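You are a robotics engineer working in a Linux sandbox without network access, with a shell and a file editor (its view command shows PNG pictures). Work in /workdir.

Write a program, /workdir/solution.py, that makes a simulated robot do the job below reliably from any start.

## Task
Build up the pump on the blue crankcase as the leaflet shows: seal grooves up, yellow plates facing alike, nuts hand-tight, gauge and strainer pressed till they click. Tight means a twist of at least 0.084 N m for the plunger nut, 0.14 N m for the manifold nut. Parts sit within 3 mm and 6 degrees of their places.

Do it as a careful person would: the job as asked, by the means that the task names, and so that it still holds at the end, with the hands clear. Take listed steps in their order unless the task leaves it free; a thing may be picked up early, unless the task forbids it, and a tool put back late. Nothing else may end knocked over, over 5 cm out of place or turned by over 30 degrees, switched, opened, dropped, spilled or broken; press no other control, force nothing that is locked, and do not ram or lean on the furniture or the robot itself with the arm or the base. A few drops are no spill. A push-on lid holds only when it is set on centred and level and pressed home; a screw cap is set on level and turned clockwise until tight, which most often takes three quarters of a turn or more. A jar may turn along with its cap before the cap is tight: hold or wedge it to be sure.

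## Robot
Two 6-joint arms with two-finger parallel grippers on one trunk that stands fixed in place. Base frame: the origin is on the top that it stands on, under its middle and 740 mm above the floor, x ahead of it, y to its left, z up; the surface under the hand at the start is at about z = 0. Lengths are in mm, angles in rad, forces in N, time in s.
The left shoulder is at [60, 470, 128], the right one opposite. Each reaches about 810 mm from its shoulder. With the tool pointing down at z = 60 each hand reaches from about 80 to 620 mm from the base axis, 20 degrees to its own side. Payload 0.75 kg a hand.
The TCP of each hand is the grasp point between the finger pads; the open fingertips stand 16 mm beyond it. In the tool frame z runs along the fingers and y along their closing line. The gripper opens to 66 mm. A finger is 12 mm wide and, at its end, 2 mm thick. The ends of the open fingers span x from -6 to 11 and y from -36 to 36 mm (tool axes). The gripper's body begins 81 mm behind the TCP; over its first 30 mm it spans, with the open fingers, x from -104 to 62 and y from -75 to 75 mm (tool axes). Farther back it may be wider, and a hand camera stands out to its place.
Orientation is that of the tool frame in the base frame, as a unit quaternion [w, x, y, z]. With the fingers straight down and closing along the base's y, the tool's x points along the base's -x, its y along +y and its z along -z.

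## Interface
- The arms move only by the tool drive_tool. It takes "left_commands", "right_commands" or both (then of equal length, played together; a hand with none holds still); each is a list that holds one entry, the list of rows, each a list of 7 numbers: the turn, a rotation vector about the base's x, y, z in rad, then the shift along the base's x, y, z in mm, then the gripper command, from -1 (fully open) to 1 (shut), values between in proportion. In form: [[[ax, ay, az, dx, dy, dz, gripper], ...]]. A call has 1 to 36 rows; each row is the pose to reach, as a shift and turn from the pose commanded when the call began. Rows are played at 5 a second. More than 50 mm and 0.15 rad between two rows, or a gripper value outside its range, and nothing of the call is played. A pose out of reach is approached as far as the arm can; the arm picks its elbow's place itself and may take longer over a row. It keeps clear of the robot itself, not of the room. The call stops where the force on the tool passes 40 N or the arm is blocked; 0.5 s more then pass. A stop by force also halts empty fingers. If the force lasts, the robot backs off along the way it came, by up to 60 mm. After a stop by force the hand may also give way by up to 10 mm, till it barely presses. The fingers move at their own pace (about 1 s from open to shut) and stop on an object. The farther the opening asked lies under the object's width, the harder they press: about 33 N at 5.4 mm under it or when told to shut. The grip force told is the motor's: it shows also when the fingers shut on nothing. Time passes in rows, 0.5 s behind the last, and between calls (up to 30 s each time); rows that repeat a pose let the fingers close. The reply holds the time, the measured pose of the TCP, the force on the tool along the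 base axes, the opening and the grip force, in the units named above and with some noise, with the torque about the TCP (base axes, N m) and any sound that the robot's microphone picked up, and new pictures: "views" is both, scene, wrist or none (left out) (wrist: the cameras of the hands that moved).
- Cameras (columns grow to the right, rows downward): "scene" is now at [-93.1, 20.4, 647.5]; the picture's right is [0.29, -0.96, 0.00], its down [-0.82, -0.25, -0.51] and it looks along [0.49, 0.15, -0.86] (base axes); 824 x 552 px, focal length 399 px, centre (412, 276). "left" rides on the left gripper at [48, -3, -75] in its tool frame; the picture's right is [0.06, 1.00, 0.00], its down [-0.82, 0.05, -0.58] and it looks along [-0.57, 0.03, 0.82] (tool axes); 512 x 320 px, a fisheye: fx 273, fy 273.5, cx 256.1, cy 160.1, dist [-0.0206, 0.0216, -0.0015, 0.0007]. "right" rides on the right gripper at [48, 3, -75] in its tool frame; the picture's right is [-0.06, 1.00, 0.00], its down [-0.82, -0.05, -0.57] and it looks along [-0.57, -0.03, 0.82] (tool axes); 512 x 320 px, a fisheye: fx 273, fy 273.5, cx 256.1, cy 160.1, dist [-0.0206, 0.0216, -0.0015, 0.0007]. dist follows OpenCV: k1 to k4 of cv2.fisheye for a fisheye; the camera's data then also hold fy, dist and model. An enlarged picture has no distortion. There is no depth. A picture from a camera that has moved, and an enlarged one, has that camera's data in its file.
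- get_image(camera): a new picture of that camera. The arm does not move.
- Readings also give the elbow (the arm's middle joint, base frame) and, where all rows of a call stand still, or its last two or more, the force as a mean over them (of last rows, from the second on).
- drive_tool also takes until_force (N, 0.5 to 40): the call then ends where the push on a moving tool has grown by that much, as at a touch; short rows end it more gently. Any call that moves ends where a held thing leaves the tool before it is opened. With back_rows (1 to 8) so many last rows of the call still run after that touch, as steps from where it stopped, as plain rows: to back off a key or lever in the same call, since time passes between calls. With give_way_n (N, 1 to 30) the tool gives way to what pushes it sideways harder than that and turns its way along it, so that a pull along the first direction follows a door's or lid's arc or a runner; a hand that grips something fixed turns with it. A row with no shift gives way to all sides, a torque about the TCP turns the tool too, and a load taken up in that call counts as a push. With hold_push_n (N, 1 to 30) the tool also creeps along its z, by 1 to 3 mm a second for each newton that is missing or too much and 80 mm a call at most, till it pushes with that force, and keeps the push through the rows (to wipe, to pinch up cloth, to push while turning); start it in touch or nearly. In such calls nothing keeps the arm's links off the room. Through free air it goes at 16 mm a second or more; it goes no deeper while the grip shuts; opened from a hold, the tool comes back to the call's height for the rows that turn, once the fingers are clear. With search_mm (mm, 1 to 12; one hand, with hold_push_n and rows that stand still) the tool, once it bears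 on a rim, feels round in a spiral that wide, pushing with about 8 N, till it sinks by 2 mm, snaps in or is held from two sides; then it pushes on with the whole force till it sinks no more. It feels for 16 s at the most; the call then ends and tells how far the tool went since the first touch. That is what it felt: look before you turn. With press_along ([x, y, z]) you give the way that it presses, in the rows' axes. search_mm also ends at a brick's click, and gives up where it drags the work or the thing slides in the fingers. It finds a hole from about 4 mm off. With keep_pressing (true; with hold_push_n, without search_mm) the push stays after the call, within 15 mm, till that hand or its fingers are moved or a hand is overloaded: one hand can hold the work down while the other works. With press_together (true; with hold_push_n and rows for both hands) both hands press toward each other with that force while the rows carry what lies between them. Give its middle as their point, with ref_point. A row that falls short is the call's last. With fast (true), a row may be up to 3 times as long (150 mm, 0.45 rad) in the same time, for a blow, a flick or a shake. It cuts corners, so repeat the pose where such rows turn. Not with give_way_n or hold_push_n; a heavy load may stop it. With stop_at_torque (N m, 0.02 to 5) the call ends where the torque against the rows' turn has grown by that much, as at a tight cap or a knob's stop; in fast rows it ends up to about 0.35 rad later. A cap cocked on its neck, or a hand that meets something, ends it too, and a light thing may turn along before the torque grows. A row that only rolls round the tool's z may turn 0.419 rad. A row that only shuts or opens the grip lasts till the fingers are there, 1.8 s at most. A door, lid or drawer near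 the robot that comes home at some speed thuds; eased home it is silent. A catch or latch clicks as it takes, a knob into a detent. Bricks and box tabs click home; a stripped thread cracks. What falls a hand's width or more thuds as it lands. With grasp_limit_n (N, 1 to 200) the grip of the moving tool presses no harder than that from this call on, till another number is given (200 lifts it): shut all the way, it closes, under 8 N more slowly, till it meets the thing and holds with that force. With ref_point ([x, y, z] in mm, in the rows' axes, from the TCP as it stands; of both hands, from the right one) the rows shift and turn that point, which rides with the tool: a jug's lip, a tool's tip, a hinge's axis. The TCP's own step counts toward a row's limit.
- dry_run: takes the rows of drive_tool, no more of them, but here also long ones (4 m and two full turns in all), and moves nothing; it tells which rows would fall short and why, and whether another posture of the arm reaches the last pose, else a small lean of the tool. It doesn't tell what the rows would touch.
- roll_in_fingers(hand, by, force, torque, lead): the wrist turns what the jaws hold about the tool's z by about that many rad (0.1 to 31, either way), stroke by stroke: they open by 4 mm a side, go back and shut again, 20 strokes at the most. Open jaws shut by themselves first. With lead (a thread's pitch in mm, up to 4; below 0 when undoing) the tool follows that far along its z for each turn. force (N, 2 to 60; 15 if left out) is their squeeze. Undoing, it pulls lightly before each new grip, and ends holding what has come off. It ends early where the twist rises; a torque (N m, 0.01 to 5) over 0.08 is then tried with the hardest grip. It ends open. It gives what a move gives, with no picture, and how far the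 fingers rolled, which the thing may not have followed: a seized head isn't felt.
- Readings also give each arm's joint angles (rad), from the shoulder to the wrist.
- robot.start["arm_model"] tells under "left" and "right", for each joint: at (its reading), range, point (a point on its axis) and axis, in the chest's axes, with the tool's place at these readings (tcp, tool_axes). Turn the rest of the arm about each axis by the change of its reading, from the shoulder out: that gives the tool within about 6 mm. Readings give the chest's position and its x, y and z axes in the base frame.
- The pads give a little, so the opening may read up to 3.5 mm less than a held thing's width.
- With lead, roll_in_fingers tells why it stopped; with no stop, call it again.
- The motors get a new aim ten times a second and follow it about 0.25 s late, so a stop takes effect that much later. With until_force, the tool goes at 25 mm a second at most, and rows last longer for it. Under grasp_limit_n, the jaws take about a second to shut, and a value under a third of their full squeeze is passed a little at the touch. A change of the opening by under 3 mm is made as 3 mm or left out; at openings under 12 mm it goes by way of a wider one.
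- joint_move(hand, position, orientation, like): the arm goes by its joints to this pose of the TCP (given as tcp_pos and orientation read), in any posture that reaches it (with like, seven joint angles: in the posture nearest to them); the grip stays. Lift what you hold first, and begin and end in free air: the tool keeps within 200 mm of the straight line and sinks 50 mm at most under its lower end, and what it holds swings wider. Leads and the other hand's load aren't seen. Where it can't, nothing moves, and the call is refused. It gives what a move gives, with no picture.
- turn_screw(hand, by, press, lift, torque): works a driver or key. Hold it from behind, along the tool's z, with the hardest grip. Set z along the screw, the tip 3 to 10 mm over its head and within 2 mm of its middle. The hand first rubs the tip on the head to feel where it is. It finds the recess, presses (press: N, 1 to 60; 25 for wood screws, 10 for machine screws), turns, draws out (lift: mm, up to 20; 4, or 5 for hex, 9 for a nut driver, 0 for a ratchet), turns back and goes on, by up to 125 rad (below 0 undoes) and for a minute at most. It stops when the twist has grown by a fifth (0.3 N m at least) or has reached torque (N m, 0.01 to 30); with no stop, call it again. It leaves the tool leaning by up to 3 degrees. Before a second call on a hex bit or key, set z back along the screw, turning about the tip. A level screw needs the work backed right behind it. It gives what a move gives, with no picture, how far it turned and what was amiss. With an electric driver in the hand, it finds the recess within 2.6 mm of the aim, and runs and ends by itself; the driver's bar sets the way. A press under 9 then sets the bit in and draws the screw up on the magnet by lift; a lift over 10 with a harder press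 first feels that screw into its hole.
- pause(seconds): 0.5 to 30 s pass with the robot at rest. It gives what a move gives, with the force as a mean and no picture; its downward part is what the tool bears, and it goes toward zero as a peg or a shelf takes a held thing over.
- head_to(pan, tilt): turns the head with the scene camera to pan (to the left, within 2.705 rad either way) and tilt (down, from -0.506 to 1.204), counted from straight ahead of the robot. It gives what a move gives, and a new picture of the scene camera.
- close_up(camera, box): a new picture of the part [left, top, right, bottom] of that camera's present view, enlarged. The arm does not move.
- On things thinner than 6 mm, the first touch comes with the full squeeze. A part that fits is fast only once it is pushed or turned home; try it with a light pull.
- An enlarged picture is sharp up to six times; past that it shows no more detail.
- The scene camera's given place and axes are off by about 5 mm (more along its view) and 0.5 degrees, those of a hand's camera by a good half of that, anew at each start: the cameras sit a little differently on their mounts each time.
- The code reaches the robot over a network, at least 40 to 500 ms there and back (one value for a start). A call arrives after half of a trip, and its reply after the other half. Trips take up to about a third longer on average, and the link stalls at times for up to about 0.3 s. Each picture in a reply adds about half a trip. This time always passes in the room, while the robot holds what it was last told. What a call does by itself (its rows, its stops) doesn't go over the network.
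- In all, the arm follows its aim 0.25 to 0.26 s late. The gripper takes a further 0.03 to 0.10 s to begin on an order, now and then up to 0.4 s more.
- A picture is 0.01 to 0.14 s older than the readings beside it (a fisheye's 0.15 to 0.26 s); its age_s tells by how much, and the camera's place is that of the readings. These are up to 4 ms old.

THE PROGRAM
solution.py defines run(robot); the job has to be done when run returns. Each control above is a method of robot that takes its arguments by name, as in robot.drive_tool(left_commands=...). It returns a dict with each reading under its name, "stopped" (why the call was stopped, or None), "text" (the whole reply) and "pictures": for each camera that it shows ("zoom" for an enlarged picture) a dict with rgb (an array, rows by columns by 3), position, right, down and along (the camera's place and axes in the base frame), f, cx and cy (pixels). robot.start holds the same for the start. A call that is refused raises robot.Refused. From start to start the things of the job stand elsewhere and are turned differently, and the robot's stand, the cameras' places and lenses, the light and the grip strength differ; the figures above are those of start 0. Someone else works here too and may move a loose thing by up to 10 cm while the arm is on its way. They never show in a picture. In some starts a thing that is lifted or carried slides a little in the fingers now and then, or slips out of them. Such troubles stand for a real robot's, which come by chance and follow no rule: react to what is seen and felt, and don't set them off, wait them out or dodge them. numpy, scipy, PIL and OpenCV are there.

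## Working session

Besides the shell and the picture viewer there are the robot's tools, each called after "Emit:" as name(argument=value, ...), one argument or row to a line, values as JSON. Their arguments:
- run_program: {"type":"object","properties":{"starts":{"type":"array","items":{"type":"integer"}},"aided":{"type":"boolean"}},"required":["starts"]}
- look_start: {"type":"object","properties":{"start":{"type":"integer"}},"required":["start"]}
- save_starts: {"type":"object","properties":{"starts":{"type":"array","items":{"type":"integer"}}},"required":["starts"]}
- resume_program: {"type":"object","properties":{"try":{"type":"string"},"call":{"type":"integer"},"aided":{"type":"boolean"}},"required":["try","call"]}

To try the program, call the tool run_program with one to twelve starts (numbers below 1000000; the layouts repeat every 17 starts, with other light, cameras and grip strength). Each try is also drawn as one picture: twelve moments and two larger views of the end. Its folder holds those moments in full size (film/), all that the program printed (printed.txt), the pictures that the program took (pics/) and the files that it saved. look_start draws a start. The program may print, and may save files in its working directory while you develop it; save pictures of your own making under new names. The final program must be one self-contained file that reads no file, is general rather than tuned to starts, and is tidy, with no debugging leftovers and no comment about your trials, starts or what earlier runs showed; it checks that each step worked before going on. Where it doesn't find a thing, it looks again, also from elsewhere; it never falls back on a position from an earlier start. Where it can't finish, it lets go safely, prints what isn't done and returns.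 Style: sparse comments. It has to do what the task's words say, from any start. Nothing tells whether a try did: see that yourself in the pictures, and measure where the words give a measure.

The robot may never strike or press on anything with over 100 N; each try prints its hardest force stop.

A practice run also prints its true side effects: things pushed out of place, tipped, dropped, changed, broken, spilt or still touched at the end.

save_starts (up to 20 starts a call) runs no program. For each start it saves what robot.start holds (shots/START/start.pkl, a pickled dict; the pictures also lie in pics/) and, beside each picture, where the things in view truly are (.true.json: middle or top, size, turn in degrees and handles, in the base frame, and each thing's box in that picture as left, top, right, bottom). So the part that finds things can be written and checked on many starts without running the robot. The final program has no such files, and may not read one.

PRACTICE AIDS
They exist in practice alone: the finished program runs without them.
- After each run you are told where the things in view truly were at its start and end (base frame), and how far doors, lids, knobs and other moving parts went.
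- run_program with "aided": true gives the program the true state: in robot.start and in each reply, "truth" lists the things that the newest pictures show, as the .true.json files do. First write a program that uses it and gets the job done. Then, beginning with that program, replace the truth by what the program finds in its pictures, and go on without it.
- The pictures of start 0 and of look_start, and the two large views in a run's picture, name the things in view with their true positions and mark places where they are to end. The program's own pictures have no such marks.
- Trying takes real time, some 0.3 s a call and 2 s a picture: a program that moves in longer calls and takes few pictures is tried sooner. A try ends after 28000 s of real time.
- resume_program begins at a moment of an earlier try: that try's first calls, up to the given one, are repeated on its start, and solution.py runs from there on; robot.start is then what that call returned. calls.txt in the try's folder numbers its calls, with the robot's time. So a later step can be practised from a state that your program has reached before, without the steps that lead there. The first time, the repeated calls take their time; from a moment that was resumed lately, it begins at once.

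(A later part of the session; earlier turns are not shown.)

```bash
cd /workdir && ls dev runs && wc -l dev/*.py
```

```text
dev:
build.py
dbg.py
e1.py
e2.py
e3.py
e4.py
e5.py
lib0.py
off.py
p1_core.py
p2_parts.py
p3_arm.py
p4_bench.py
p5_job.py
vis0.py
x1.py
x2.py
x3.py

runs:
002_start0
003_start0
004_start0
004_start1
004_start11
005_start0
006_start0
007_start0
008_start0
009_start0
010_start0
011_start3
012_start0
012_start1
012_start2
012_start3
012_start4
012_start5
012_start6
012_start7
012_start8
013_start0
014_start0
   11 dev/build.py
   42 dev/dbg.py
   11 dev/e1.py
   22 dev/e2.py
   29 dev/e3.py
   14 dev/e4.py
   20 dev/e5.py
   71 dev/lib0.py
   53 dev/off.py
  350 dev/p1_core.py
   96 dev/p2_parts.py
  283 dev/p3_arm.py
  132 dev/p4_bench.py
  212 dev/p5_job.py
   51 dev/vis0.py
   52 dev/x1.py
   31 dev/x2.py
   42 dev/x3.py
 1522 total
```

```bash
cd /workdir && cat dev/p1_core.py dev/p2_parts.py
```

```text
"""Builds the plunger pump on the blue crankcase. Lengths in mm, angles in rad."""
import cv2
import numpy as np
from scipy.spatial.transform import Rotation

UP = np.array([0.0, 0.0, 1.0])


class Trouble(Exception):
    """A step did not work."""


# ---------------------------------------------------------------- frames

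def vec(*values):
    return np.array(values, float)


def norm(v):
    return float(np.linalg.norm(v))


def unit(v):
    return v / (norm(v) + 1e-12)


def wrap(angle, period=2 * np.pi):
    return (angle + period / 2) % period - period / 2


def rot_x(a):
    return np.array([[1, 0, 0], [0, np.cos(a), -np.sin(a)], [0, np.sin(a), np.cos(a)]])


def rot_y(a):
    return np.array([[np.cos(a), 0, np.sin(a)], [0, 1, 0], [-np.sin(a), 0, np.cos(a)]])


def rot_z(a):
    return np.array([[np.cos(a), -np.sin(a), 0], [np.sin(a), np.cos(a), 0], [0, 0, 1]])


def turn(w):
    return cv2.Rodrigues(np.array(w, float))[0]


def turn_of(R):
    return Rotation.from_matrix(R).as_rotvec()


def turn_onto(a, b):
    """The least rotation that takes direction a to direction b."""
    axis = np.cross(a, b)
    return turn(unit(axis) * np.arctan2(norm(axis), a @ b))


def frame(p=(0, 0, 0), R=np.eye(3)):
    T = np.eye(4)
    T[:3, :3], T[:3, 3] = R, p
    return T


def inv(T):
    return frame(-T[:3, :3].T @ T[:3, 3], T[:3, :3].T)


def carry(T, points):
    return np.asarray(points, float) @ T[:3, :3].T + T[:3, 3]


def shifted(T, by):
    return frame(T[:3, 3] + by, T[:3, :3])


def nudge(x):
    return frame(x[:3], turn(x[3:]))


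def nudge_of(T):
    return np.r_[T[:3, 3], turn_of(T[:3, :3])]


def yaw_of(T):
    return float(np.arctan2(T[1, 0], T[0, 0]))


def tilt_of(T):
    return float(np.arccos(np.clip(T[2, 2], -1, 1)))


def facing(yaw, pitch=0.0, roll=0.0):
    """Tool axes with the fingers down and the camera looking along yaw; pitch lowers the camera's side."""
    return rot_z(yaw) @ np.diag([-1.0, 1.0, -1.0]) @ rot_y(-pitch) @ rot_x(roll)


# ---------------------------------------------------------------- shapes

class Shape:
    """Edges to look for, and the solids that may hide them."""

    def __init__(self):
        self.points, self.tangents = np.zeros((0, 3)), np.zeros((0, 3))
        self.posts, self.blocks, self.domes = [], [], []

    def add(self, points, tangents):
        self.points, self.tangents = np.vstack([self.points, points]), np.vstack([self.tangents, tangents])
        return self

    def ring(self, r, z, at=(0, 0), count=36):
        a = (np.arange(count) + 0.5) * 2 * np.pi / count
        c, s = np.cos(a), np.sin(a)
        return self.add(np.c_[at[0] + r * c, at[1] + r * s, z + 0 * a], np.c_[-s, c, 0 * a])

    def line(self, a, b, gap=4.0):
        a, b = np.array(a, float), np.array(b, float)
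        count = max(2, round(norm(b - a) / gap))
        t = (np.arange(count)[:, None] + 0.5) / count
        return self.add(a + (b - a) * t, np.tile(unit(b - a), (count, 1)))

    def outline(self, half_x, half_y, z, corner, gap=4.0):
        for s in (-1, 1):
            self.line((s * half_x, corner - half_y, z), (s * half_x, half_y - corner, z), gap)
            self.line((corner - half_x, s * half_y, z), (half_x - corner, s * half_y, z), gap)
        return self

    def post(self, r, z0, z1, at=(0, 0), sides=0):
        """An upright cylinder; sides is the number of edge points on each flank."""
        self.posts.append((at[0], at[1], r, z0, z1, sides))
        return self

    def hexagon(self, across, z0, z1):
        """A prism with flats toward +y and -y."""
        corners = [across / np.sqrt(3) * vec(np.cos(a), np.sin(a), 0) for a in np.arange(7) * np.pi / 3]
        for a, b in zip(corners, corners[1:]):
            self.line(a + z0 * UP, b + z0 * UP, across / 9).line(a + z0 * UP, a + (z1 - 0.7) * UP, (z1 - z0) / 5)
            self.line(a + (z1 - 0.35) * UP, b + (z1 - 0.35) * UP, across / 9)
        return self.post(across / 2, z0, z1 - 0.5)

    def dome(self, r, z, rise):
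        self.domes.append((r, z, rise))
        return self.post(0.85 * r, z, z + 0.5 * rise).post(0.5 * r, z, z + 0.85 * rise)

    def block(self, low, high):
        self.blocks.append((np.array(low, float), np.array(high, float)))
        return self

    def join(self, other, at=(0, 0, 0), edges=True):
        if edges:
            self.add(other.points + at, other.tangents)
        for x, y, r, z0, z1, sides in other.posts:
            self.post(r, z0 + at[2], z1 + at[2], (x + at[0], y + at[1]), sides * edges)
        for low, high in other.blocks:
            self.block(low + at, high + at)
        return self

    def hides(self, points, eye, slack=0.25):
        ray = eye - points + 1e-9
        hidden = np.zeros(len(points), bool)
        a = (ray[:, :2] ** 2).sum(1)
        for x, y, r, z0, z1, _ in self.posts:
            off = points[:, :2] - (x, y)
            b = (off * ray[:, :2]).sum(1)
            d = b * b - a * ((off ** 2).sum(1) - (r - slack) ** 2)
            root = np.sqrt(np.maximum(d, 0))
            t0, t1 = (z0 + slack - points[:, 2]) / ray[:, 2], (z1 - slack - points[:, 2]) / ray[:, 2]
            enter = np.maximum(np.maximum((-b - root) / a, np.minimum(t0, t1)), 0)
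            hidden |= (d > 0) & (np.minimum(np.minimum((root - b) / a, np.maximum(t0, t1)), 1) > enter)
        for low, high in self.blocks:
            t0, t1 = (low + slack - points) / ray, (high - slack - points) / ray
            hidden |= np.minimum(np.maximum(t0, t1).min(1), 1) > np.maximum(np.minimum(t0, t1).max(1), 0)
        return hidden

    def edges(self, eye):
        points, tangents = [self.points], [self.tangents]
        for x, y, r, z0, z1, sides in self.posts:
            away = np.hypot(eye[0] - x, eye[1] - y)
            if sides and away > 1.5 * r:
                for s in (-1, 1):
                    a = np.arctan2(eye[1] - y, eye[0] - x) + s * np.arccos(r / away)
                    z = z0 + (z1 - z0) * (np.arange(sides) + 0.5) / sides
                    points.append(np.c_[x + r * np.cos(a) + 0 * z, y + r * np.sin(a) + 0 * z, z])
                    tangents.append(np.tile(UP, (sides, 1)))
        for r, z, rise in self.domes:
            way = unit((eye - z * UP) / (r, r, rise))
            side = unit(np.cross(way, UP))
            a = np.linspace(0.25, np.pi - 0.25, 14)[:, None]
            points.append((np.cos(a) * side + np.sin(a) * np.cross(side, way)) * (r, r, rise) + z * UP)
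            tangents.append((np.cos(a) * np.cross(side, way) - np.sin(a) * side) * (r, r, rise))
        points, tangents = np.vstack(points), np.vstack(tangents)
        seen = ~self.hides(points, eye)
        return points[seen], tangents[seen]


# ---------------------------------------------------------------- pictures

def picture_pose(picture):
    u, _, v = np.linalg.svd(np.array([picture["right"], picture["down"], picture["along"]], float).T)
    return frame(picture["position"], u @ v)


def pick_up(image, uv):
    uv = np.atleast_2d(uv).astype(np.float32)
    flat = uv[None] if uv.ndim == 2 else uv
    out = cv2.remap(image, flat[..., 0], flat[..., 1], cv2.INTER_LINEAR, borderMode=cv2.BORDER_REPLICATE)
    return out[0] if uv.ndim == 2 else out


def direction_field(image, floor=0.02):
    """Per pixel, the doubled edge direction, of length near 1 on a clear edge."""
    gx, gy = cv2.Sobel(image, -1, 1, 0) / 8, cv2.Sobel(image, -1, 0, 1) / 8
    xx, xy, yy = (gx * gx).sum(2), (gx * gy).sum(2), (gy * gy).sum(2)
    scale = xx + yy + floor ** 2
    return (xx - yy) / scale, 2 * xy / scale


class Fit:
    def __init__(self, pose, information, share, count):
        self.pose, self.information, self.share, self.count = pose, information, share, count


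class View:
    """An undistorted picture and the pose of its camera."""

    def __init__(self, picture, pose=None):
        self.rgb = np.ascontiguousarray(picture["rgb"][..., :3])
        self.f, self.centre = picture["f"], vec(picture["cx"], picture["cy"]) - 0.5
        self.pose = picture_pose(picture) if pose is None else pose
        self.image = cv2.GaussianBlur(np.sqrt(self.rgb.astype(np.float32) / 255), (0, 0), 0.7)
        self.open = np.zeros(self.rgb.shape[:2], np.float32)
        self.open[3:-3, 3:-3] = 1

    @property
    def eye(self):
        return self.pose[:3, 3]

    def pixels(self, local):
        return self.f * local[..., :2] / np.maximum(local[..., 2:], 1e-3) + self.centre

    def project(self, points):
        return self.pixels(carry(inv(self.pose), points))

    def onto(self, uv, z):
        ray = self.pose[:3, :3] @ np.r_[(np.asarray(uv) - self.centre) / self.f, 1]
        return self.eye + ray * (z - self.eye[2]) / ray[2]

    def shows(self, uv):
        return pick_up(self.open, uv) > 0.99

    def cover(self, points, margin=3):
        """Marks the hull of these points as hidden."""
        uv = np.clip(self.project(points), -1e4, 1e4).astype(np.int32)
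        hull = cv2.convexHull(uv)
        cv2.fillConvexPoly(self.open, hull, 0)
        cv2.polylines(self.open, [hull], True, 0, 2 * margin)

    def from_above(self, image, low, size, z, cell):
        """The image as it falls on the plane z; rows run along y, columns along x."""
        K = np.array([[self.f, 0, self.centre[0]], [0, self.f, self.centre[1]], [0, 0, 1]])
        H = K @ inv(self.pose)[:3] @ np.array([[cell, 0, low[0]], [0, cell, low[1]], [0, 0, z], [0, 0, 1]])
        return cv2.warpPerspective(image, H, tuple(int(s) for s in size), flags=cv2.INTER_LINEAR | cv2.WARP_INVERSE_MAP)

    def tints(self, table=None):
        """Per pixel, how much redder, yellower and brighter than the wood it is; table marks where wood is expected."""
        log = np.log(cv2.GaussianBlur(self.image, (0, 0), 0.5) + 0.02)
        tints = np.dstack([log[..., 0] - log[..., 1], log[..., 1] - log[..., 2], log.mean(2)])
        sample = tints[::3, ::3][(self.open if table is None else table)[::3, ::3] > 0]
        warm = sample[(sample[:, 0] > 0.02) & (sample[:, 1] > 0.07) & (sample[:, 2] > -0.8)]
        return tints - np.median(warm if len(warm) > 50 else tints.reshape(-1, 3), axis=0)

    def trace(self, shape, pose):
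        """The shape's visible edge points, their pixels and the edge normals there."""
        to_camera = inv(self.pose) @ pose
        points, tangents = shape.edges(inv(to_camera)[:3, 3])
        uv = self.pixels(carry(to_camera, points))
        along = self.pixels(carry(to_camera, points + 0.01 * tangents)) - uv
        along /= np.linalg.norm(along, axis=1, keepdims=True) + 1e-12
        return points, uv, np.c_[-along[:, 1], along[:, 0]]

    def search(self, shape, pose, radius, plane=None):
        """Slides the shape by up to radius mm, square to plane or to the view, to where its edges match best."""
        points, uv, normals = self.trace(shape, pose)
        depth = carry(inv(self.pose) @ pose, points)[:, 2].mean()
        shrink = max(1.0, self.f / depth / 1.5)
        size = (np.array(self.rgb.shape[1::-1]) / shrink).astype(int)
        scale = size / np.array(self.rgb.shape[1::-1])
        small = cv2.GaussianBlur(cv2.resize(self.image, size, interpolation=cv2.INTER_AREA), (0, 0), 0.7)
        clear = cv2.resize(self.open, size, interpolation=cv2.INTER_AREA)
        r = int(radius * self.f / depth / shrink) + 1
        fields = [np.pad(cv2.GaussianBlur(f, (0, 0), 0.8) * clear + 0.0, 2 * r + 2) for f in direction_field(small)]
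        votes = np.zeros((2 * r + 1, 2 * r + 1), np.float32)
        for (u, v), (x, y) in zip(np.round((uv + 0.5) * scale - 0.5).astype(int) + r + 2, normals):
            if 0 <= u < fields[0].shape[1] - 2 * r and 0 <= v < fields[0].shape[0] - 2 * r:
                window = np.s_[v:v + 2 * r + 1, u:u + 2 * r + 1]
                votes += (x * x - y * y) * fields[0][window] + 2 * x * y * fields[1][window]
        row, column = np.unravel_index(votes.argmax(), votes.shape)
        slide = np.r_[(vec(column, row) - r) / scale * depth / self.f, 0]
        slide, sight = self.pose[:3, :3] @ slide, carry(pose, points).mean(0) - self.eye
        return shifted(pose, slide if plane is None else slide - (sight + slide) * (slide @ plane) / ((sight + slide) @ plane))

    def nearest_edges(self, uv, normals, reach):
        steps = np.arange(-reach - 1, reach + 1.01, 0.5)
        line = uv[:, None] + steps[None, :, None] * normals[:, None]
        across = normals[:, None, ::-1] * (1.5, -1.5)
        profile = sum(pick_up(self.image, line + k * across) for k in (-1, 0, 1)) / 3
        slope, steps = np.linalg.norm(profile[:, 2:] - profile[:, :-2], axis=2), steps[1:-1]
        peak = (slope[:, 1:-1] > slope[:, 2:]) & (slope[:, 1:-1] >= slope[:, :-2])
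        merit = peak * np.minimum(slope[:, 1:-1], 0.07) * np.exp(-0.5 * (steps[1:-1] / (0.7 * reach)) ** 2)
        k, i = np.arange(len(uv)), merit.argmax(1) + 1
        a, b, c = slope[k, i - 1], slope[k, i], slope[k, i + 1]
        offset = steps[i] + 0.25 * (a - c) / np.minimum(a - 2 * b + c, -1e-6)
        strength = np.clip((b - 0.012) / 0.03, 0, 1) * (merit.max(1) > 0)
        return np.where(strength > 0, offset, 0), strength

    def fit(self, shape, pose, spread, prior=None, reaches=(8, 5, 3, 2)):
        """Moves the pose till the shape's edges lie on the picture's; spread is the doubt about prior."""
        prior = pose if prior is None else prior
        stiffness = np.diag(1 / np.array(spread, float) ** 2)
        for reach in reaches:
            points, uv, normals = self.trace(shape, pose)
            keep = self.shows(uv) if len(uv) else []
            if np.sum(keep) < 6:
                return Fit(pose, np.zeros((6, 6)), 0.0, 0)
            points, uv, normals = points[keep], uv[keep], normals[keep]
            offset, strength = self.nearest_edges(uv, normals, reach)
            goal, soft = (uv * normals).sum(1) + offset, max(0.6, reach / 4)
            for step in range(5):
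                to_camera = inv(self.pose) @ pose
                local = carry(to_camera, points)
                miss = goal - (self.pixels(local) * normals).sum(1)
                pull = np.c_[normals, -(normals * local[:, :2]).sum(1) / local[:, 2]] * self.f / local[:, 2:]
                pull = pull @ to_camera[:3, :3]
                J = np.c_[pull, np.cross(points, pull)]
                weight = strength / (1 + (miss / (soft * max(1, 3 - step))) ** 2) / (2 * soft) ** 2
                information = J.T @ (J * weight[:, None])
                gradient = J.T @ (weight * miss) + stiffness @ nudge_of(inv(pose) @ prior)
                pose = pose @ nudge(np.linalg.solve(information + stiffness, gradient))
        matched = strength * (np.abs(miss) < 1.2)
        return Fit(pose, information, float(matched.mean()), float(matched.sum()))

    def locate(self, shape, pose, radius, spread, turns=(0,), enough=0.7, plane=None):
        """Search and fit, from the pose turned (about plane or the view) by each of turns till one fits well."""
        best = None
        for angle in turns:
            axis = unit(pose[:3, 3] - self.eye) if plane is None else plane
            start = frame(pose[:3, 3], turn(angle * axis) @ pose[:3, :3])
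            fit = self.fit(shape, self.search(shape, start, radius, plane), spread, reaches=(14, 10, 6, 4, 3, 2))
            best = fit if best is None or fit.count > best.count else best
            if best.share > enough:
                break
        return best


# ---------------------------------------------------------------- the pump

DECK, ROD_TOP, STUD_TOP = 80.0, 119.4, 144.3
RODS, STUDS = (-42.0, 0.0, 42.0), (-76.0, 76.0)


def crankcase_shape():
    """The bare crankcase: y along the row of rods, the yellow plate toward -x."""
    shape = Shape().outline(25.7, 89.6, DECK, 6).outline(50, 115, 6, 4, gap=6)
    shape.block((-25.5, -89, 0), (25.5, 89, DECK)).block((-45, -80, 0), (45, 80, 58))
    shape.block((-10, -115, 25), (10, 0, 50)).block((-50, -115, 0), (50, 115, 6))
    for x in (-38, 38):
        shape.post(7, 6, 12, (x, -103)).post(7, 6, 12, (x, 103))
    for y in RODS:
        shape.ring(12.5, DECK, (0, y), 24).ring(3, ROD_TOP, (0, y), 10).post(3.9, DECK - 2, ROD_TOP - 2, (0, y), 8)
    for y in STUDS:
        shape.ring(3, STUD_TOP, (0, y), 10).post(3.85, DECK, STUD_TOP - 3, (0, y), 12)
    return shape


def manifold_shape():
    """Lying along y as it sits on the pump: the red port toward -y."""
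    shape = Shape().block((-19, -62, 0), (19, 62, 52)).block((-11.4, -76, 0), (11.4, 76, 52))
    shape.block((-22, -50, 28), (22, 50, 44))
    a = (np.arange(14) + 0.5) * np.pi / 14
    for s in (-1, 1):
        shape.ring(12.4, 52, (0, 21 * s), 28).ring(5.05, 52, (0, 21 * s), 16).ring(6.4, 52, (0, 21 * s), 16)
        shape.ring(4.4, 52, (0, 76 * s), 16).post(11.4, 0, 52, (0, 76 * s)).line((19.05 * s, -52, 52), (19.05 * s, 52, 52))
        shape.add(np.c_[11.4 * np.cos(a), s * (76 + 11.4 * np.sin(a)), 52 + 0 * a], np.c_[-np.sin(a), s * np.cos(a), 0 * a])
        for x in (-11.4, 11.4):
            shape.line((x, 65 * s, 52), (x, 76 * s, 52), 3)
    return shape


def turned(rings, *posts):
    shape = Shape()
    for r, z in rings:
        shape.ring(r, z, count=int(np.clip(3 * r, 12, 36)))
    for r, z0, z1, sides in posts:
        shape.post(r, z0, z1, sides=sides)
    return shape


def dome_nut(across, height, r, rise):
    return Shape().hexagon(across, 0, height).ring(r, height).dome(r, height, rise)


class Kind:
    """A sort of part. It is gripped across width, at the height hold, with the force squeeze."""

    def __init__(self, name, shape, width, height, hold, squeeze, flats=0):
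        self.name, self.shape, self.width, self.height = name, shape, width, height
        self.hold, self.squeeze, self.flats = hold, squeeze, flats


OIL_SEAL = Kind("oil seal", turned([(12, 8.54), (9.42, 9), (5.34, 9), (12, 0.6), (7.84, 8.3)], (12, 0, 8.4, 4)),
                24, 9, 6.2, 10)
PLUNGER = Kind("ceramic plunger", turned([(8, 29), (7.2, 30), (4.23, 30), (8, 0.45)], (8, 0, 29, 10)), 16, 30, 19, 20)
PLUNGER_NUT = Kind("plunger nut", dome_nut(13, 9.3, 6.2, 3.2), 13, 12.6, 5, 20, flats=6)
HOUSING = Kind("seal housing", turned([(14, 11.25), (13.32, 12), (8.35, 12), (14, 6.85), (14, 4), (14, 0.15)],
                                      (14, 0, 11.2, 4)), 28, 12, 6.5, 20)
WATER_SEAL = Kind("water seal", turned([(12, 8.7), (11.38, 9.3), (8.9, 9.25), (8.09, 9.25), (11.9, 0.7)], (12, 0, 8.4, 4)),
                  24, 9.3, 5.8, 10)
MANIFOLD = Kind("pump manifold", manifold_shape(), 40, 52, 34, 200, flats=2)
CAP_NUT = Kind("manifold nut", dome_nut(19, 13.8, 8.9, 5.5), 19, 19.3, 6.5, 25, flats=6)
GAUGE = Kind("gauge", turned([(20, 44.5), (17.5, 45), (1.75, 43.5), (19, 26.4)], (19, 26.4, 42, 8), (20, 41, 44.4, 0),
                             (4.9, 0, 26, 0)), 39, 45, 35, 30)
STRAINER = Kind("strainer", turned([(11, 12.4), (10.7, 33.5), (7.45, 33.5), (4.9, 0.8), (4.9, 5.6), (4.9, 7.2)],
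                                   (11, 12.6, 33, 10), (4.9, 0, 12.4, 6)), 22, 33.5, 23, 30)


class Part:
    def __init__(self, kind, pose, merit=1.0):
        self.kind, self.shape, self.pose, self.merit = kind, kind.shape, pose, merit

    @property
    def middle(self):
        return carry(self.pose, (0, 0, self.kind.height / 2))


class Seat:
    """Where a part goes on the pump: its foot at the height z, having passed entry on the way down."""

    def __init__(self, kind, y, z, entry):
        self.kind, self.y, self.z, self.entry = kind, y, z, entry


def unlike_wood(tints):
    red, yellow, bright = np.moveaxis(tints, -1, 0)
    return (np.abs(red) > 0.045) | (np.abs(yellow) > 0.075) | (bright < -0.42)


def blueness(image):
    return image[..., 2] - np.maximum(image[..., 0], image[..., 1] - 0.02)
```

```bash
cd /workdir && cat dev/p3_arm.py
```

```text
# ---------------------------------------------------------------- arms

UPPER_ARM, ELBOW_OFFSET, FOREARM, HAND = 305.85, 0.19596, 300.0, 199.8
JOINT_LOW = vec(-3.0, -1.75, 0.42, -2.6, 0.25, -2.93)
JOINT_HIGH = vec(3.0, 1.17, 3.0, 2.6, 2.12, 2.93)
JOINT_STIFFNESS = vec(50, 135, 170, 65, 80, 17) * 1000   # N mm / rad
JOINT_STICTION = vec(6, 11, 6, 2.5, 3, 5.5) / 1000       # how far a joint trails its aim
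TIP = 16.0
WIDEST = 66.0
# One finger's cross-sections from tip to root: z, x from, x to, y from, y to (y outward from its pad).
FINGER = ((16.2, -1.5, 8.5, 0, 2.5), (-17, -13.5, 15.5, 3, 17), (-31, -18, 19, 4, 22), (-48, -25, 29, 6, 27), (-67, -25, 29, 6, 27))


def finger_corners(width, side, sections):
    return np.array([(x, side * (width / 2 + y), z) for z, x0, x1, y0, y1 in sections for x in (x0, x1) for y in (y0, y1)])


def box_points(low, high, gap=6):
    axes = [np.linspace(a, b, int(np.ceil((b - a) / gap)) + 1) for a, b in zip(low, high)]
    grid = np.stack(np.meshgrid(*axes), -1).reshape(-1, 3)
    return grid[((grid == low) | (grid == high)).any(1)]


def finger_points(width):
    points = []
    for z in np.arange(TIP, -67, -4):
        x0, x1, y0, y1 = (np.interp(-z, [-s[0] for s in FINGER], [s[k] for s in FINGER]) for k in (1, 2, 3, 4))
        points += [(x, side * (width / 2 + y), z) for side in (-1, 1) for x in np.linspace(x0, x1, 5) for y in (y0, y1)]
    return np.array(points)


# The rail, the body, the camera, the bracket opposite it, and the wrist.
HAND_POINTS = np.vstack([
    box_points((-16, -75, -95), (21, 75, -67)), box_points((-32, -40, -110), (32, 40, -67), 9),
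    box_points((30, -12, -100), (63, 12, -70)), box_points((-104, -26, -135), (-32, 26, -83), 9),
    box_points((-40, -40, -230), (40, 40, -110), 20)])


def finger_edges(width):
    shape = Shape()
    for side in (-1, 1):
        def at(x, y, z):
            return x, side * (width / 2 + y), z
        shape.line(at(8.7, 2.93, 14.57), at(12.46, 11.01, -4), 1.0)
        shape.line(at(7.8, -0.08, 16.18), at(-0.6, -0.1, 16.18), 0.7)
        shape.line(at(-1.6, -0.05, 15.4), at(-8.63, 1.92, -4), 1.0)
    return shape


class Arm:
    """One arm: its kinematics, their calibration by the hand camera, and moves that allow for stiction."""

    def __init__(self, link, name):
        self.link, self.name = link, name
        self.sign = -1 if name == "left" else 1
        self.shoulder = vec(60, -470 * self.sign, 128)
        s = -self.sign
        axes = np.array([[0.0594 * s, 0.9982, 0.0009 * s], [-0.8168, 0.0491 * s, -0.5748], [-0.5738, 0.0334 * s, 0.8183]])
        self.mount = picture_pose(dict(position=(47.55, -2.82 * s, -74.97), right=axes[0], down=axes[1], along=axes[2]))
        self.lens = link.robot.start["pictures"][name]
        # Joint zeros, joint flex, camera mount (shift, turn), shoulder place.
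        self.errors = np.zeros(19)
        self.doubt = np.diag(np.r_[[0.025] * 6, [0.003] * 2, [0.006] * 2, [2.5] * 3, [0.005] * 3, 6, 6, 3] ** 2)
        self.stiction = JOINT_STICTION.copy()
        self.grip = -1.0
        self.read()
        self.aim = self.q.copy()

    # Kinematics as the readings have them.

    def forward(self, q):
        swing = rot_z(self.sign * q[0])
        forearm = swing @ rot_y(q[1] + q[2])
        R = forearm @ rot_z(self.sign * q[3]) @ rot_y(q[4]) @ rot_z(self.sign * q[5])
        wrist = self.shoulder + swing @ rot_y(q[1] + ELBOW_OFFSET)[:, 2] * UPPER_ARM + forearm[:, 2] * FOREARM
        return frame(wrist + R[:, 2] * HAND, R)

    def inverse(self, T):
        """Joint angles for a pose; out of reach, those of the stretched arm."""
        w = T[:3, 3] - T[:3, 2] * HAND - self.shoulder
        bend = np.arccos(np.clip((w @ w - UPPER_ARM ** 2 - FOREARM ** 2) / (2 * UPPER_ARM * FOREARM), -1, 1))
        lean = np.arctan2(np.hypot(w[0], w[1]), w[2])
        lean -= np.arctan2(FOREARM * np.sin(bend), UPPER_ARM + FOREARM * np.cos(bend))
        swing = np.arctan2(w[1], w[0])
        M = (rot_z(swing) @ rot_y(lean + bend)).T @ T[:3, :3]
        return vec(self.sign * swing, lean - ELBOW_OFFSET, bend + ELBOW_OFFSET, self.sign * np.arctan2(M[1, 2], M[0, 2]),
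                   np.arccos(np.clip(M[2, 2], -1, 1)), self.sign * np.arctan2(M[2, 1], -M[2, 0]))

    def jacobian(self, q):
        T = self.forward(q)
        moved = [self.forward(q + 1e-5 * e) for e in np.eye(6)]
        return np.array([np.r_[M[:3, 3] - T[:3, 3], turn_of(M[:3, :3] @ T[:3, :3].T)] for M in moved]).T / 1e-5

    # Kinematics with the errors found so far.

    def slip(self, q, errors):
        forearm = rot_y(q[1] + q[2])
        wrist = forearm @ rot_z(self.sign * q[3])
        moment = np.cross((wrist @ rot_y(q[4]))[:, 2], -0.9 * UP)
        elbow = moment[1] + 4.7 * np.sin(q[1] + q[2])
        load = vec(elbow + 8.2 * np.sin(q[1] + ELBOW_OFFSET), elbow, self.sign * moment @ forearm[:, 2], moment @ wrist[:, 1])
        return errors[:6] + np.r_[0, errors[6:10] * load, 0]

    def tool(self, q=None, errors=None):
        q, errors = self.q if q is None else q, self.errors if errors is None else errors
        return shifted(self.forward(q + self.slip(q, errors)), errors[16:])

    def camera(self, q=None, errors=None):
        errors = self.errors if errors is None else errors
        return self.tool(q, errors) @ shifted(self.mount, errors[10:13]) @ frame(R=turn(errors[13:16]))

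    def joints(self, T):
        q = self.inverse(shifted(T, -self.errors[16:]))
        return q - self.slip(q - self.slip(q, self.errors), self.errors)

    def reaches(self, T, spare=0.0):
        q = self.joints(T)
        return bool(np.all(q > JOINT_LOW + spare) and np.all(q < JOINT_HIGH - spare))

    def learn(self, predict, seen, information, floor):
        """Kalman update from a thing's pose in the camera; predict gives that pose for a set of errors."""
        noise = np.linalg.inv(information + 1e-4 * np.eye(6)) + np.diag(np.array(floor, float) ** 2)
        errors = self.errors
        for _ in range(2):
            miss = nudge_of(inv(seen) @ predict(errors))
            H = np.array([nudge_of(inv(seen) @ predict(errors + 1e-5 * e)) - miss for e in np.eye(19)]).T / 1e-5
            gain = self.doubt @ H.T @ np.linalg.inv(H @ self.doubt @ H.T + noise)
            errors = self.errors + gain @ (H @ (errors - self.errors) - miss)
        self.errors, self.doubt = errors, self.doubt - gain @ H @ self.doubt

    # Readings.

    def reading(self, what):
        return self.link.reply[f"{self.name}_{what}"]

    def read(self):
        """Joint angles, refined by the finer reading of the tool's pose."""
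        q = np.delete(np.array(self.reading("joint angles"), float), 2)
        w, x, y, z = self.reading("orientation")
        T, weight = self.forward(q), vec(10, 10, 10, 1000, 1000, 1000)
        miss = np.r_[self.reading("tcp_pos") - T[:3, 3], turn_of(Rotation.from_quat([x, y, z, w]).as_matrix() @ T[:3, :3].T)]
        A = np.vstack([self.jacobian(q) * weight[:, None], 1000 * np.eye(6)])
        self.q = q + np.linalg.lstsq(A, np.r_[miss * weight, np.zeros(6)], rcond=None)[0]
        self.width = float(self.reading("gripper_width"))

    def look(self, point, radius):
        """An enlarged hand picture that holds the ball of this radius round the point."""
        x, y, z = carry(inv(self.camera()), point)
        off_axis = np.arctan2(np.hypot(x, y), z)
        u, v = vec(self.lens["cx"], self.lens["cy"]) + self.lens["f"] * off_axis * unit(vec(x, y))
        rows, columns = self.lens["rgb"].shape[:2]
        half = np.clip(self.lens["f"] * np.arctan2(radius, norm((x, y, z))) + max(0, -v), 42, 215)
        u, v = np.clip(u, half, columns - half), np.clip(v, 4, rows - 4)
        box = [int(u - half), int(v - 4), int(u + half), int(v + 4)]
        picture = self.link.robot.close_up(camera=self.name, box=box)["pictures"]["zoom"]
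        q = self.inverse(picture_pose(picture) @ inv(self.mount))
        view = View(picture, self.camera(q))
        view.q, view.tool = q, self.tool(q)
        return view

    def learn_mount(self, view):
        """Learns where the camera sits from the empty fingers in its picture."""
        fit = view.locate(finger_edges(self.width), view.tool, 8, (3, 3, 3, 0.004, 0.004, 0.004))
        if fit.share > 0.7:
            self.learn(lambda errors: inv(self.camera(view.q, errors)) @ self.tool(view.q, errors),
                       inv(view.pose) @ fit.pose, fit.information, (0.3, 0.3, 0.3, 0.01, 0.01, 0.01))

    def mask_fingers(self, view, width=None):
        for side in (-1, 1):
            for k in range(3):
                corners = finger_corners(self.width if width is None else width, side, FINGER[k:k + 2])
                view.cover(carry(view.tool, corners), margin=int(3 + view.f / 150))

    # Motion.

    def play(self, aims, grips=None, **options):
        """Plays joint aims as rows of drive_tool. Returns why it was stopped, if it was."""
        grips = [self.grip] * len(aims) if grips is None else grips
        while aims:
            start, rows = self.forward(self.aim), []
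            for aim, grip in zip(aims[:36], grips):
                T = self.forward(aim)
                w = turn_of(T[:3, :3] @ start[:3, :3].T)
                rows.append([*map(float, w), *map(float, T[:3, 3] - start[:3, 3]), float(grip)])
                if norm(w) > 2.8:
                    break
            self.link.call("drive_tool", **{f"{self.name}_commands": [rows]}, views="none", **options)
            self.aim, self.grip = aims[len(rows) - 1], grips[len(rows) - 1]
            aims, grips = aims[len(rows):], grips[len(rows):]
            if self.link.reply.get("stopped"):
                self.aim = self.q.copy()
                return self.link.reply["stopped"]
        return None

    def bearing(self, point):
        return float(np.arctan2(point[1] - self.shoulder[1], point[0] - self.shoulder[0]))

    def leant(self, T, spare=0.05):
        """The pose, with the hand leant toward the shoulder as far as it takes to reach it; else None."""
        axis = rot_z(self.bearing(T[:3, 3]))[:, 1]
        for lean in np.arange(0, 1.2, 0.06):
            for sign in (-1, 1):
                pose = frame(T[:3, 3], turn(sign * lean * axis) @ T[:3, :3])
                if self.reaches(pose, spare):
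                    return pose
        return None

    def path(self, start, goal, pace):
        """Joint angles along an arc round the shoulder; the wrist rolls the way its joint allows."""
        first, last = self.joints(start), self.joints(goal)
        ways = [self.bearing(T[:3, 3]) for T in (start, goal)]
        a, b = (frame(R=rot_z(-way)) @ shifted(T, -self.shoulder) for way, T in zip(ways, (start, goal)))
        swing = turn_of(turn_onto(a[:3, 2], b[:3, 2]))
        count = max(norm(goal[:3, 3] - start[:3, 3]) / pace, np.abs(last - first).max() / 0.1, 1)
        count = int(np.ceil(1.3 * count + 1 if pace > 10 else count))
        shares = np.arange(1, count + 1) / count
        path = []
        for t in shares - (pace > 10) * 0.6 * np.sin(2 * np.pi * shares) / (2 * np.pi):
            T = frame(a[:3, 3] + t * (b[:3, 3] - a[:3, 3]), turn(t * swing) @ a[:3, :3])
            q = self.joints(frame(self.shoulder, rot_z(ways[0] + t * (ways[1] - ways[0]))) @ T)
            path.append(np.r_[q[:5], first[5] + t * (last[5] - first[5])])
        return path

    def spaced(self, aims):
        """Adds rows in between wherever two aims lie too far apart for one row."""
        out, last = [], self.aim
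        for aim in aims:
            step = nudge_of(inv(self.forward(last)) @ self.forward(aim))
            count = int(max(norm(step[:3]) / 45, norm(step[3:]) / 0.135, np.abs(aim - last).max() / 0.2)) + 1
            out += [last + (aim - last) * k / count for k in range(1, count + 1)]
            last = aim
        return out

    def move(self, *goals, pace=32.0, rest=0, width=None, free=True, **options):
        """Moves through poses. With free, nothing is touched and the joints' lag is learnt."""
        path, start, before = [], self.tool(), self.q.copy()
        for goal in goals:
            path += self.path(start, goal, pace)
            start = goal
        aims, way, last = [], np.zeros(6), before.copy()
        for q, ahead in zip(path, path[2:] + path[-1:] * 2):
            moving = np.abs(ahead - last) > 0.0008
            way, last = np.where(moving, np.sign(ahead - last), way), np.where(moving, q, last)
            aims.append(q + way * self.stiction)
        aims = self.spaced(aims) + aims[-1:] * rest
        stopped = self.play(aims, None if width is None else [1 - 2 * width / WIDEST] * len(aims), **options)
        if free and not stopped:
            followed = (self.q - before) * way > 0.0015
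            followed |= np.abs(path[-1] - before) > 0.03
            trust = np.where(np.abs(self.q - path[-1]) > 0.008, 0.9, 0.5)
            inside = np.clip(self.aim, self.q - 0.7 * self.stiction, self.q + 0.7 * self.stiction)
            self.aim = np.where(followed, self.aim + trust * (self.q + way * self.stiction - self.aim), inside)
        return stopped

    def settle(self, goal, across=0.6, along=1.2, point=(0, 0, TIP), tries=7):
        """Repeats the move till a point of the tool is this near its goal, level and in height."""
        for _ in range(tries):
            miss = carry(self.tool(), point) - carry(goal, point)
            twist = norm(nudge_of(inv(goal) @ self.tool())[3:])
            if norm(miss[:2]) < across and abs(miss[2]) < along and twist < 0.012:
                return True
            if self.move(goal, pace=4):
                break
        return False

    def jaws(self, width, rows=1, **options):
        self.play([self.aim] * rows, [np.clip(1 - 2 * width / WIDEST, -1, 1)] * rows, **options)


class Link:
    """The robot, its latest readings and its two arms."""

    def __init__(self, robot):
        self.robot, self.reply = robot, robot.start
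        self.arms = [Arm(self, "left"), Arm(self, "right")]

    def call(self, control, **arguments):
        self.reply = getattr(self.robot, control)(**arguments)
        for arm in self.arms:
            arm.read()
        return self.reply
```

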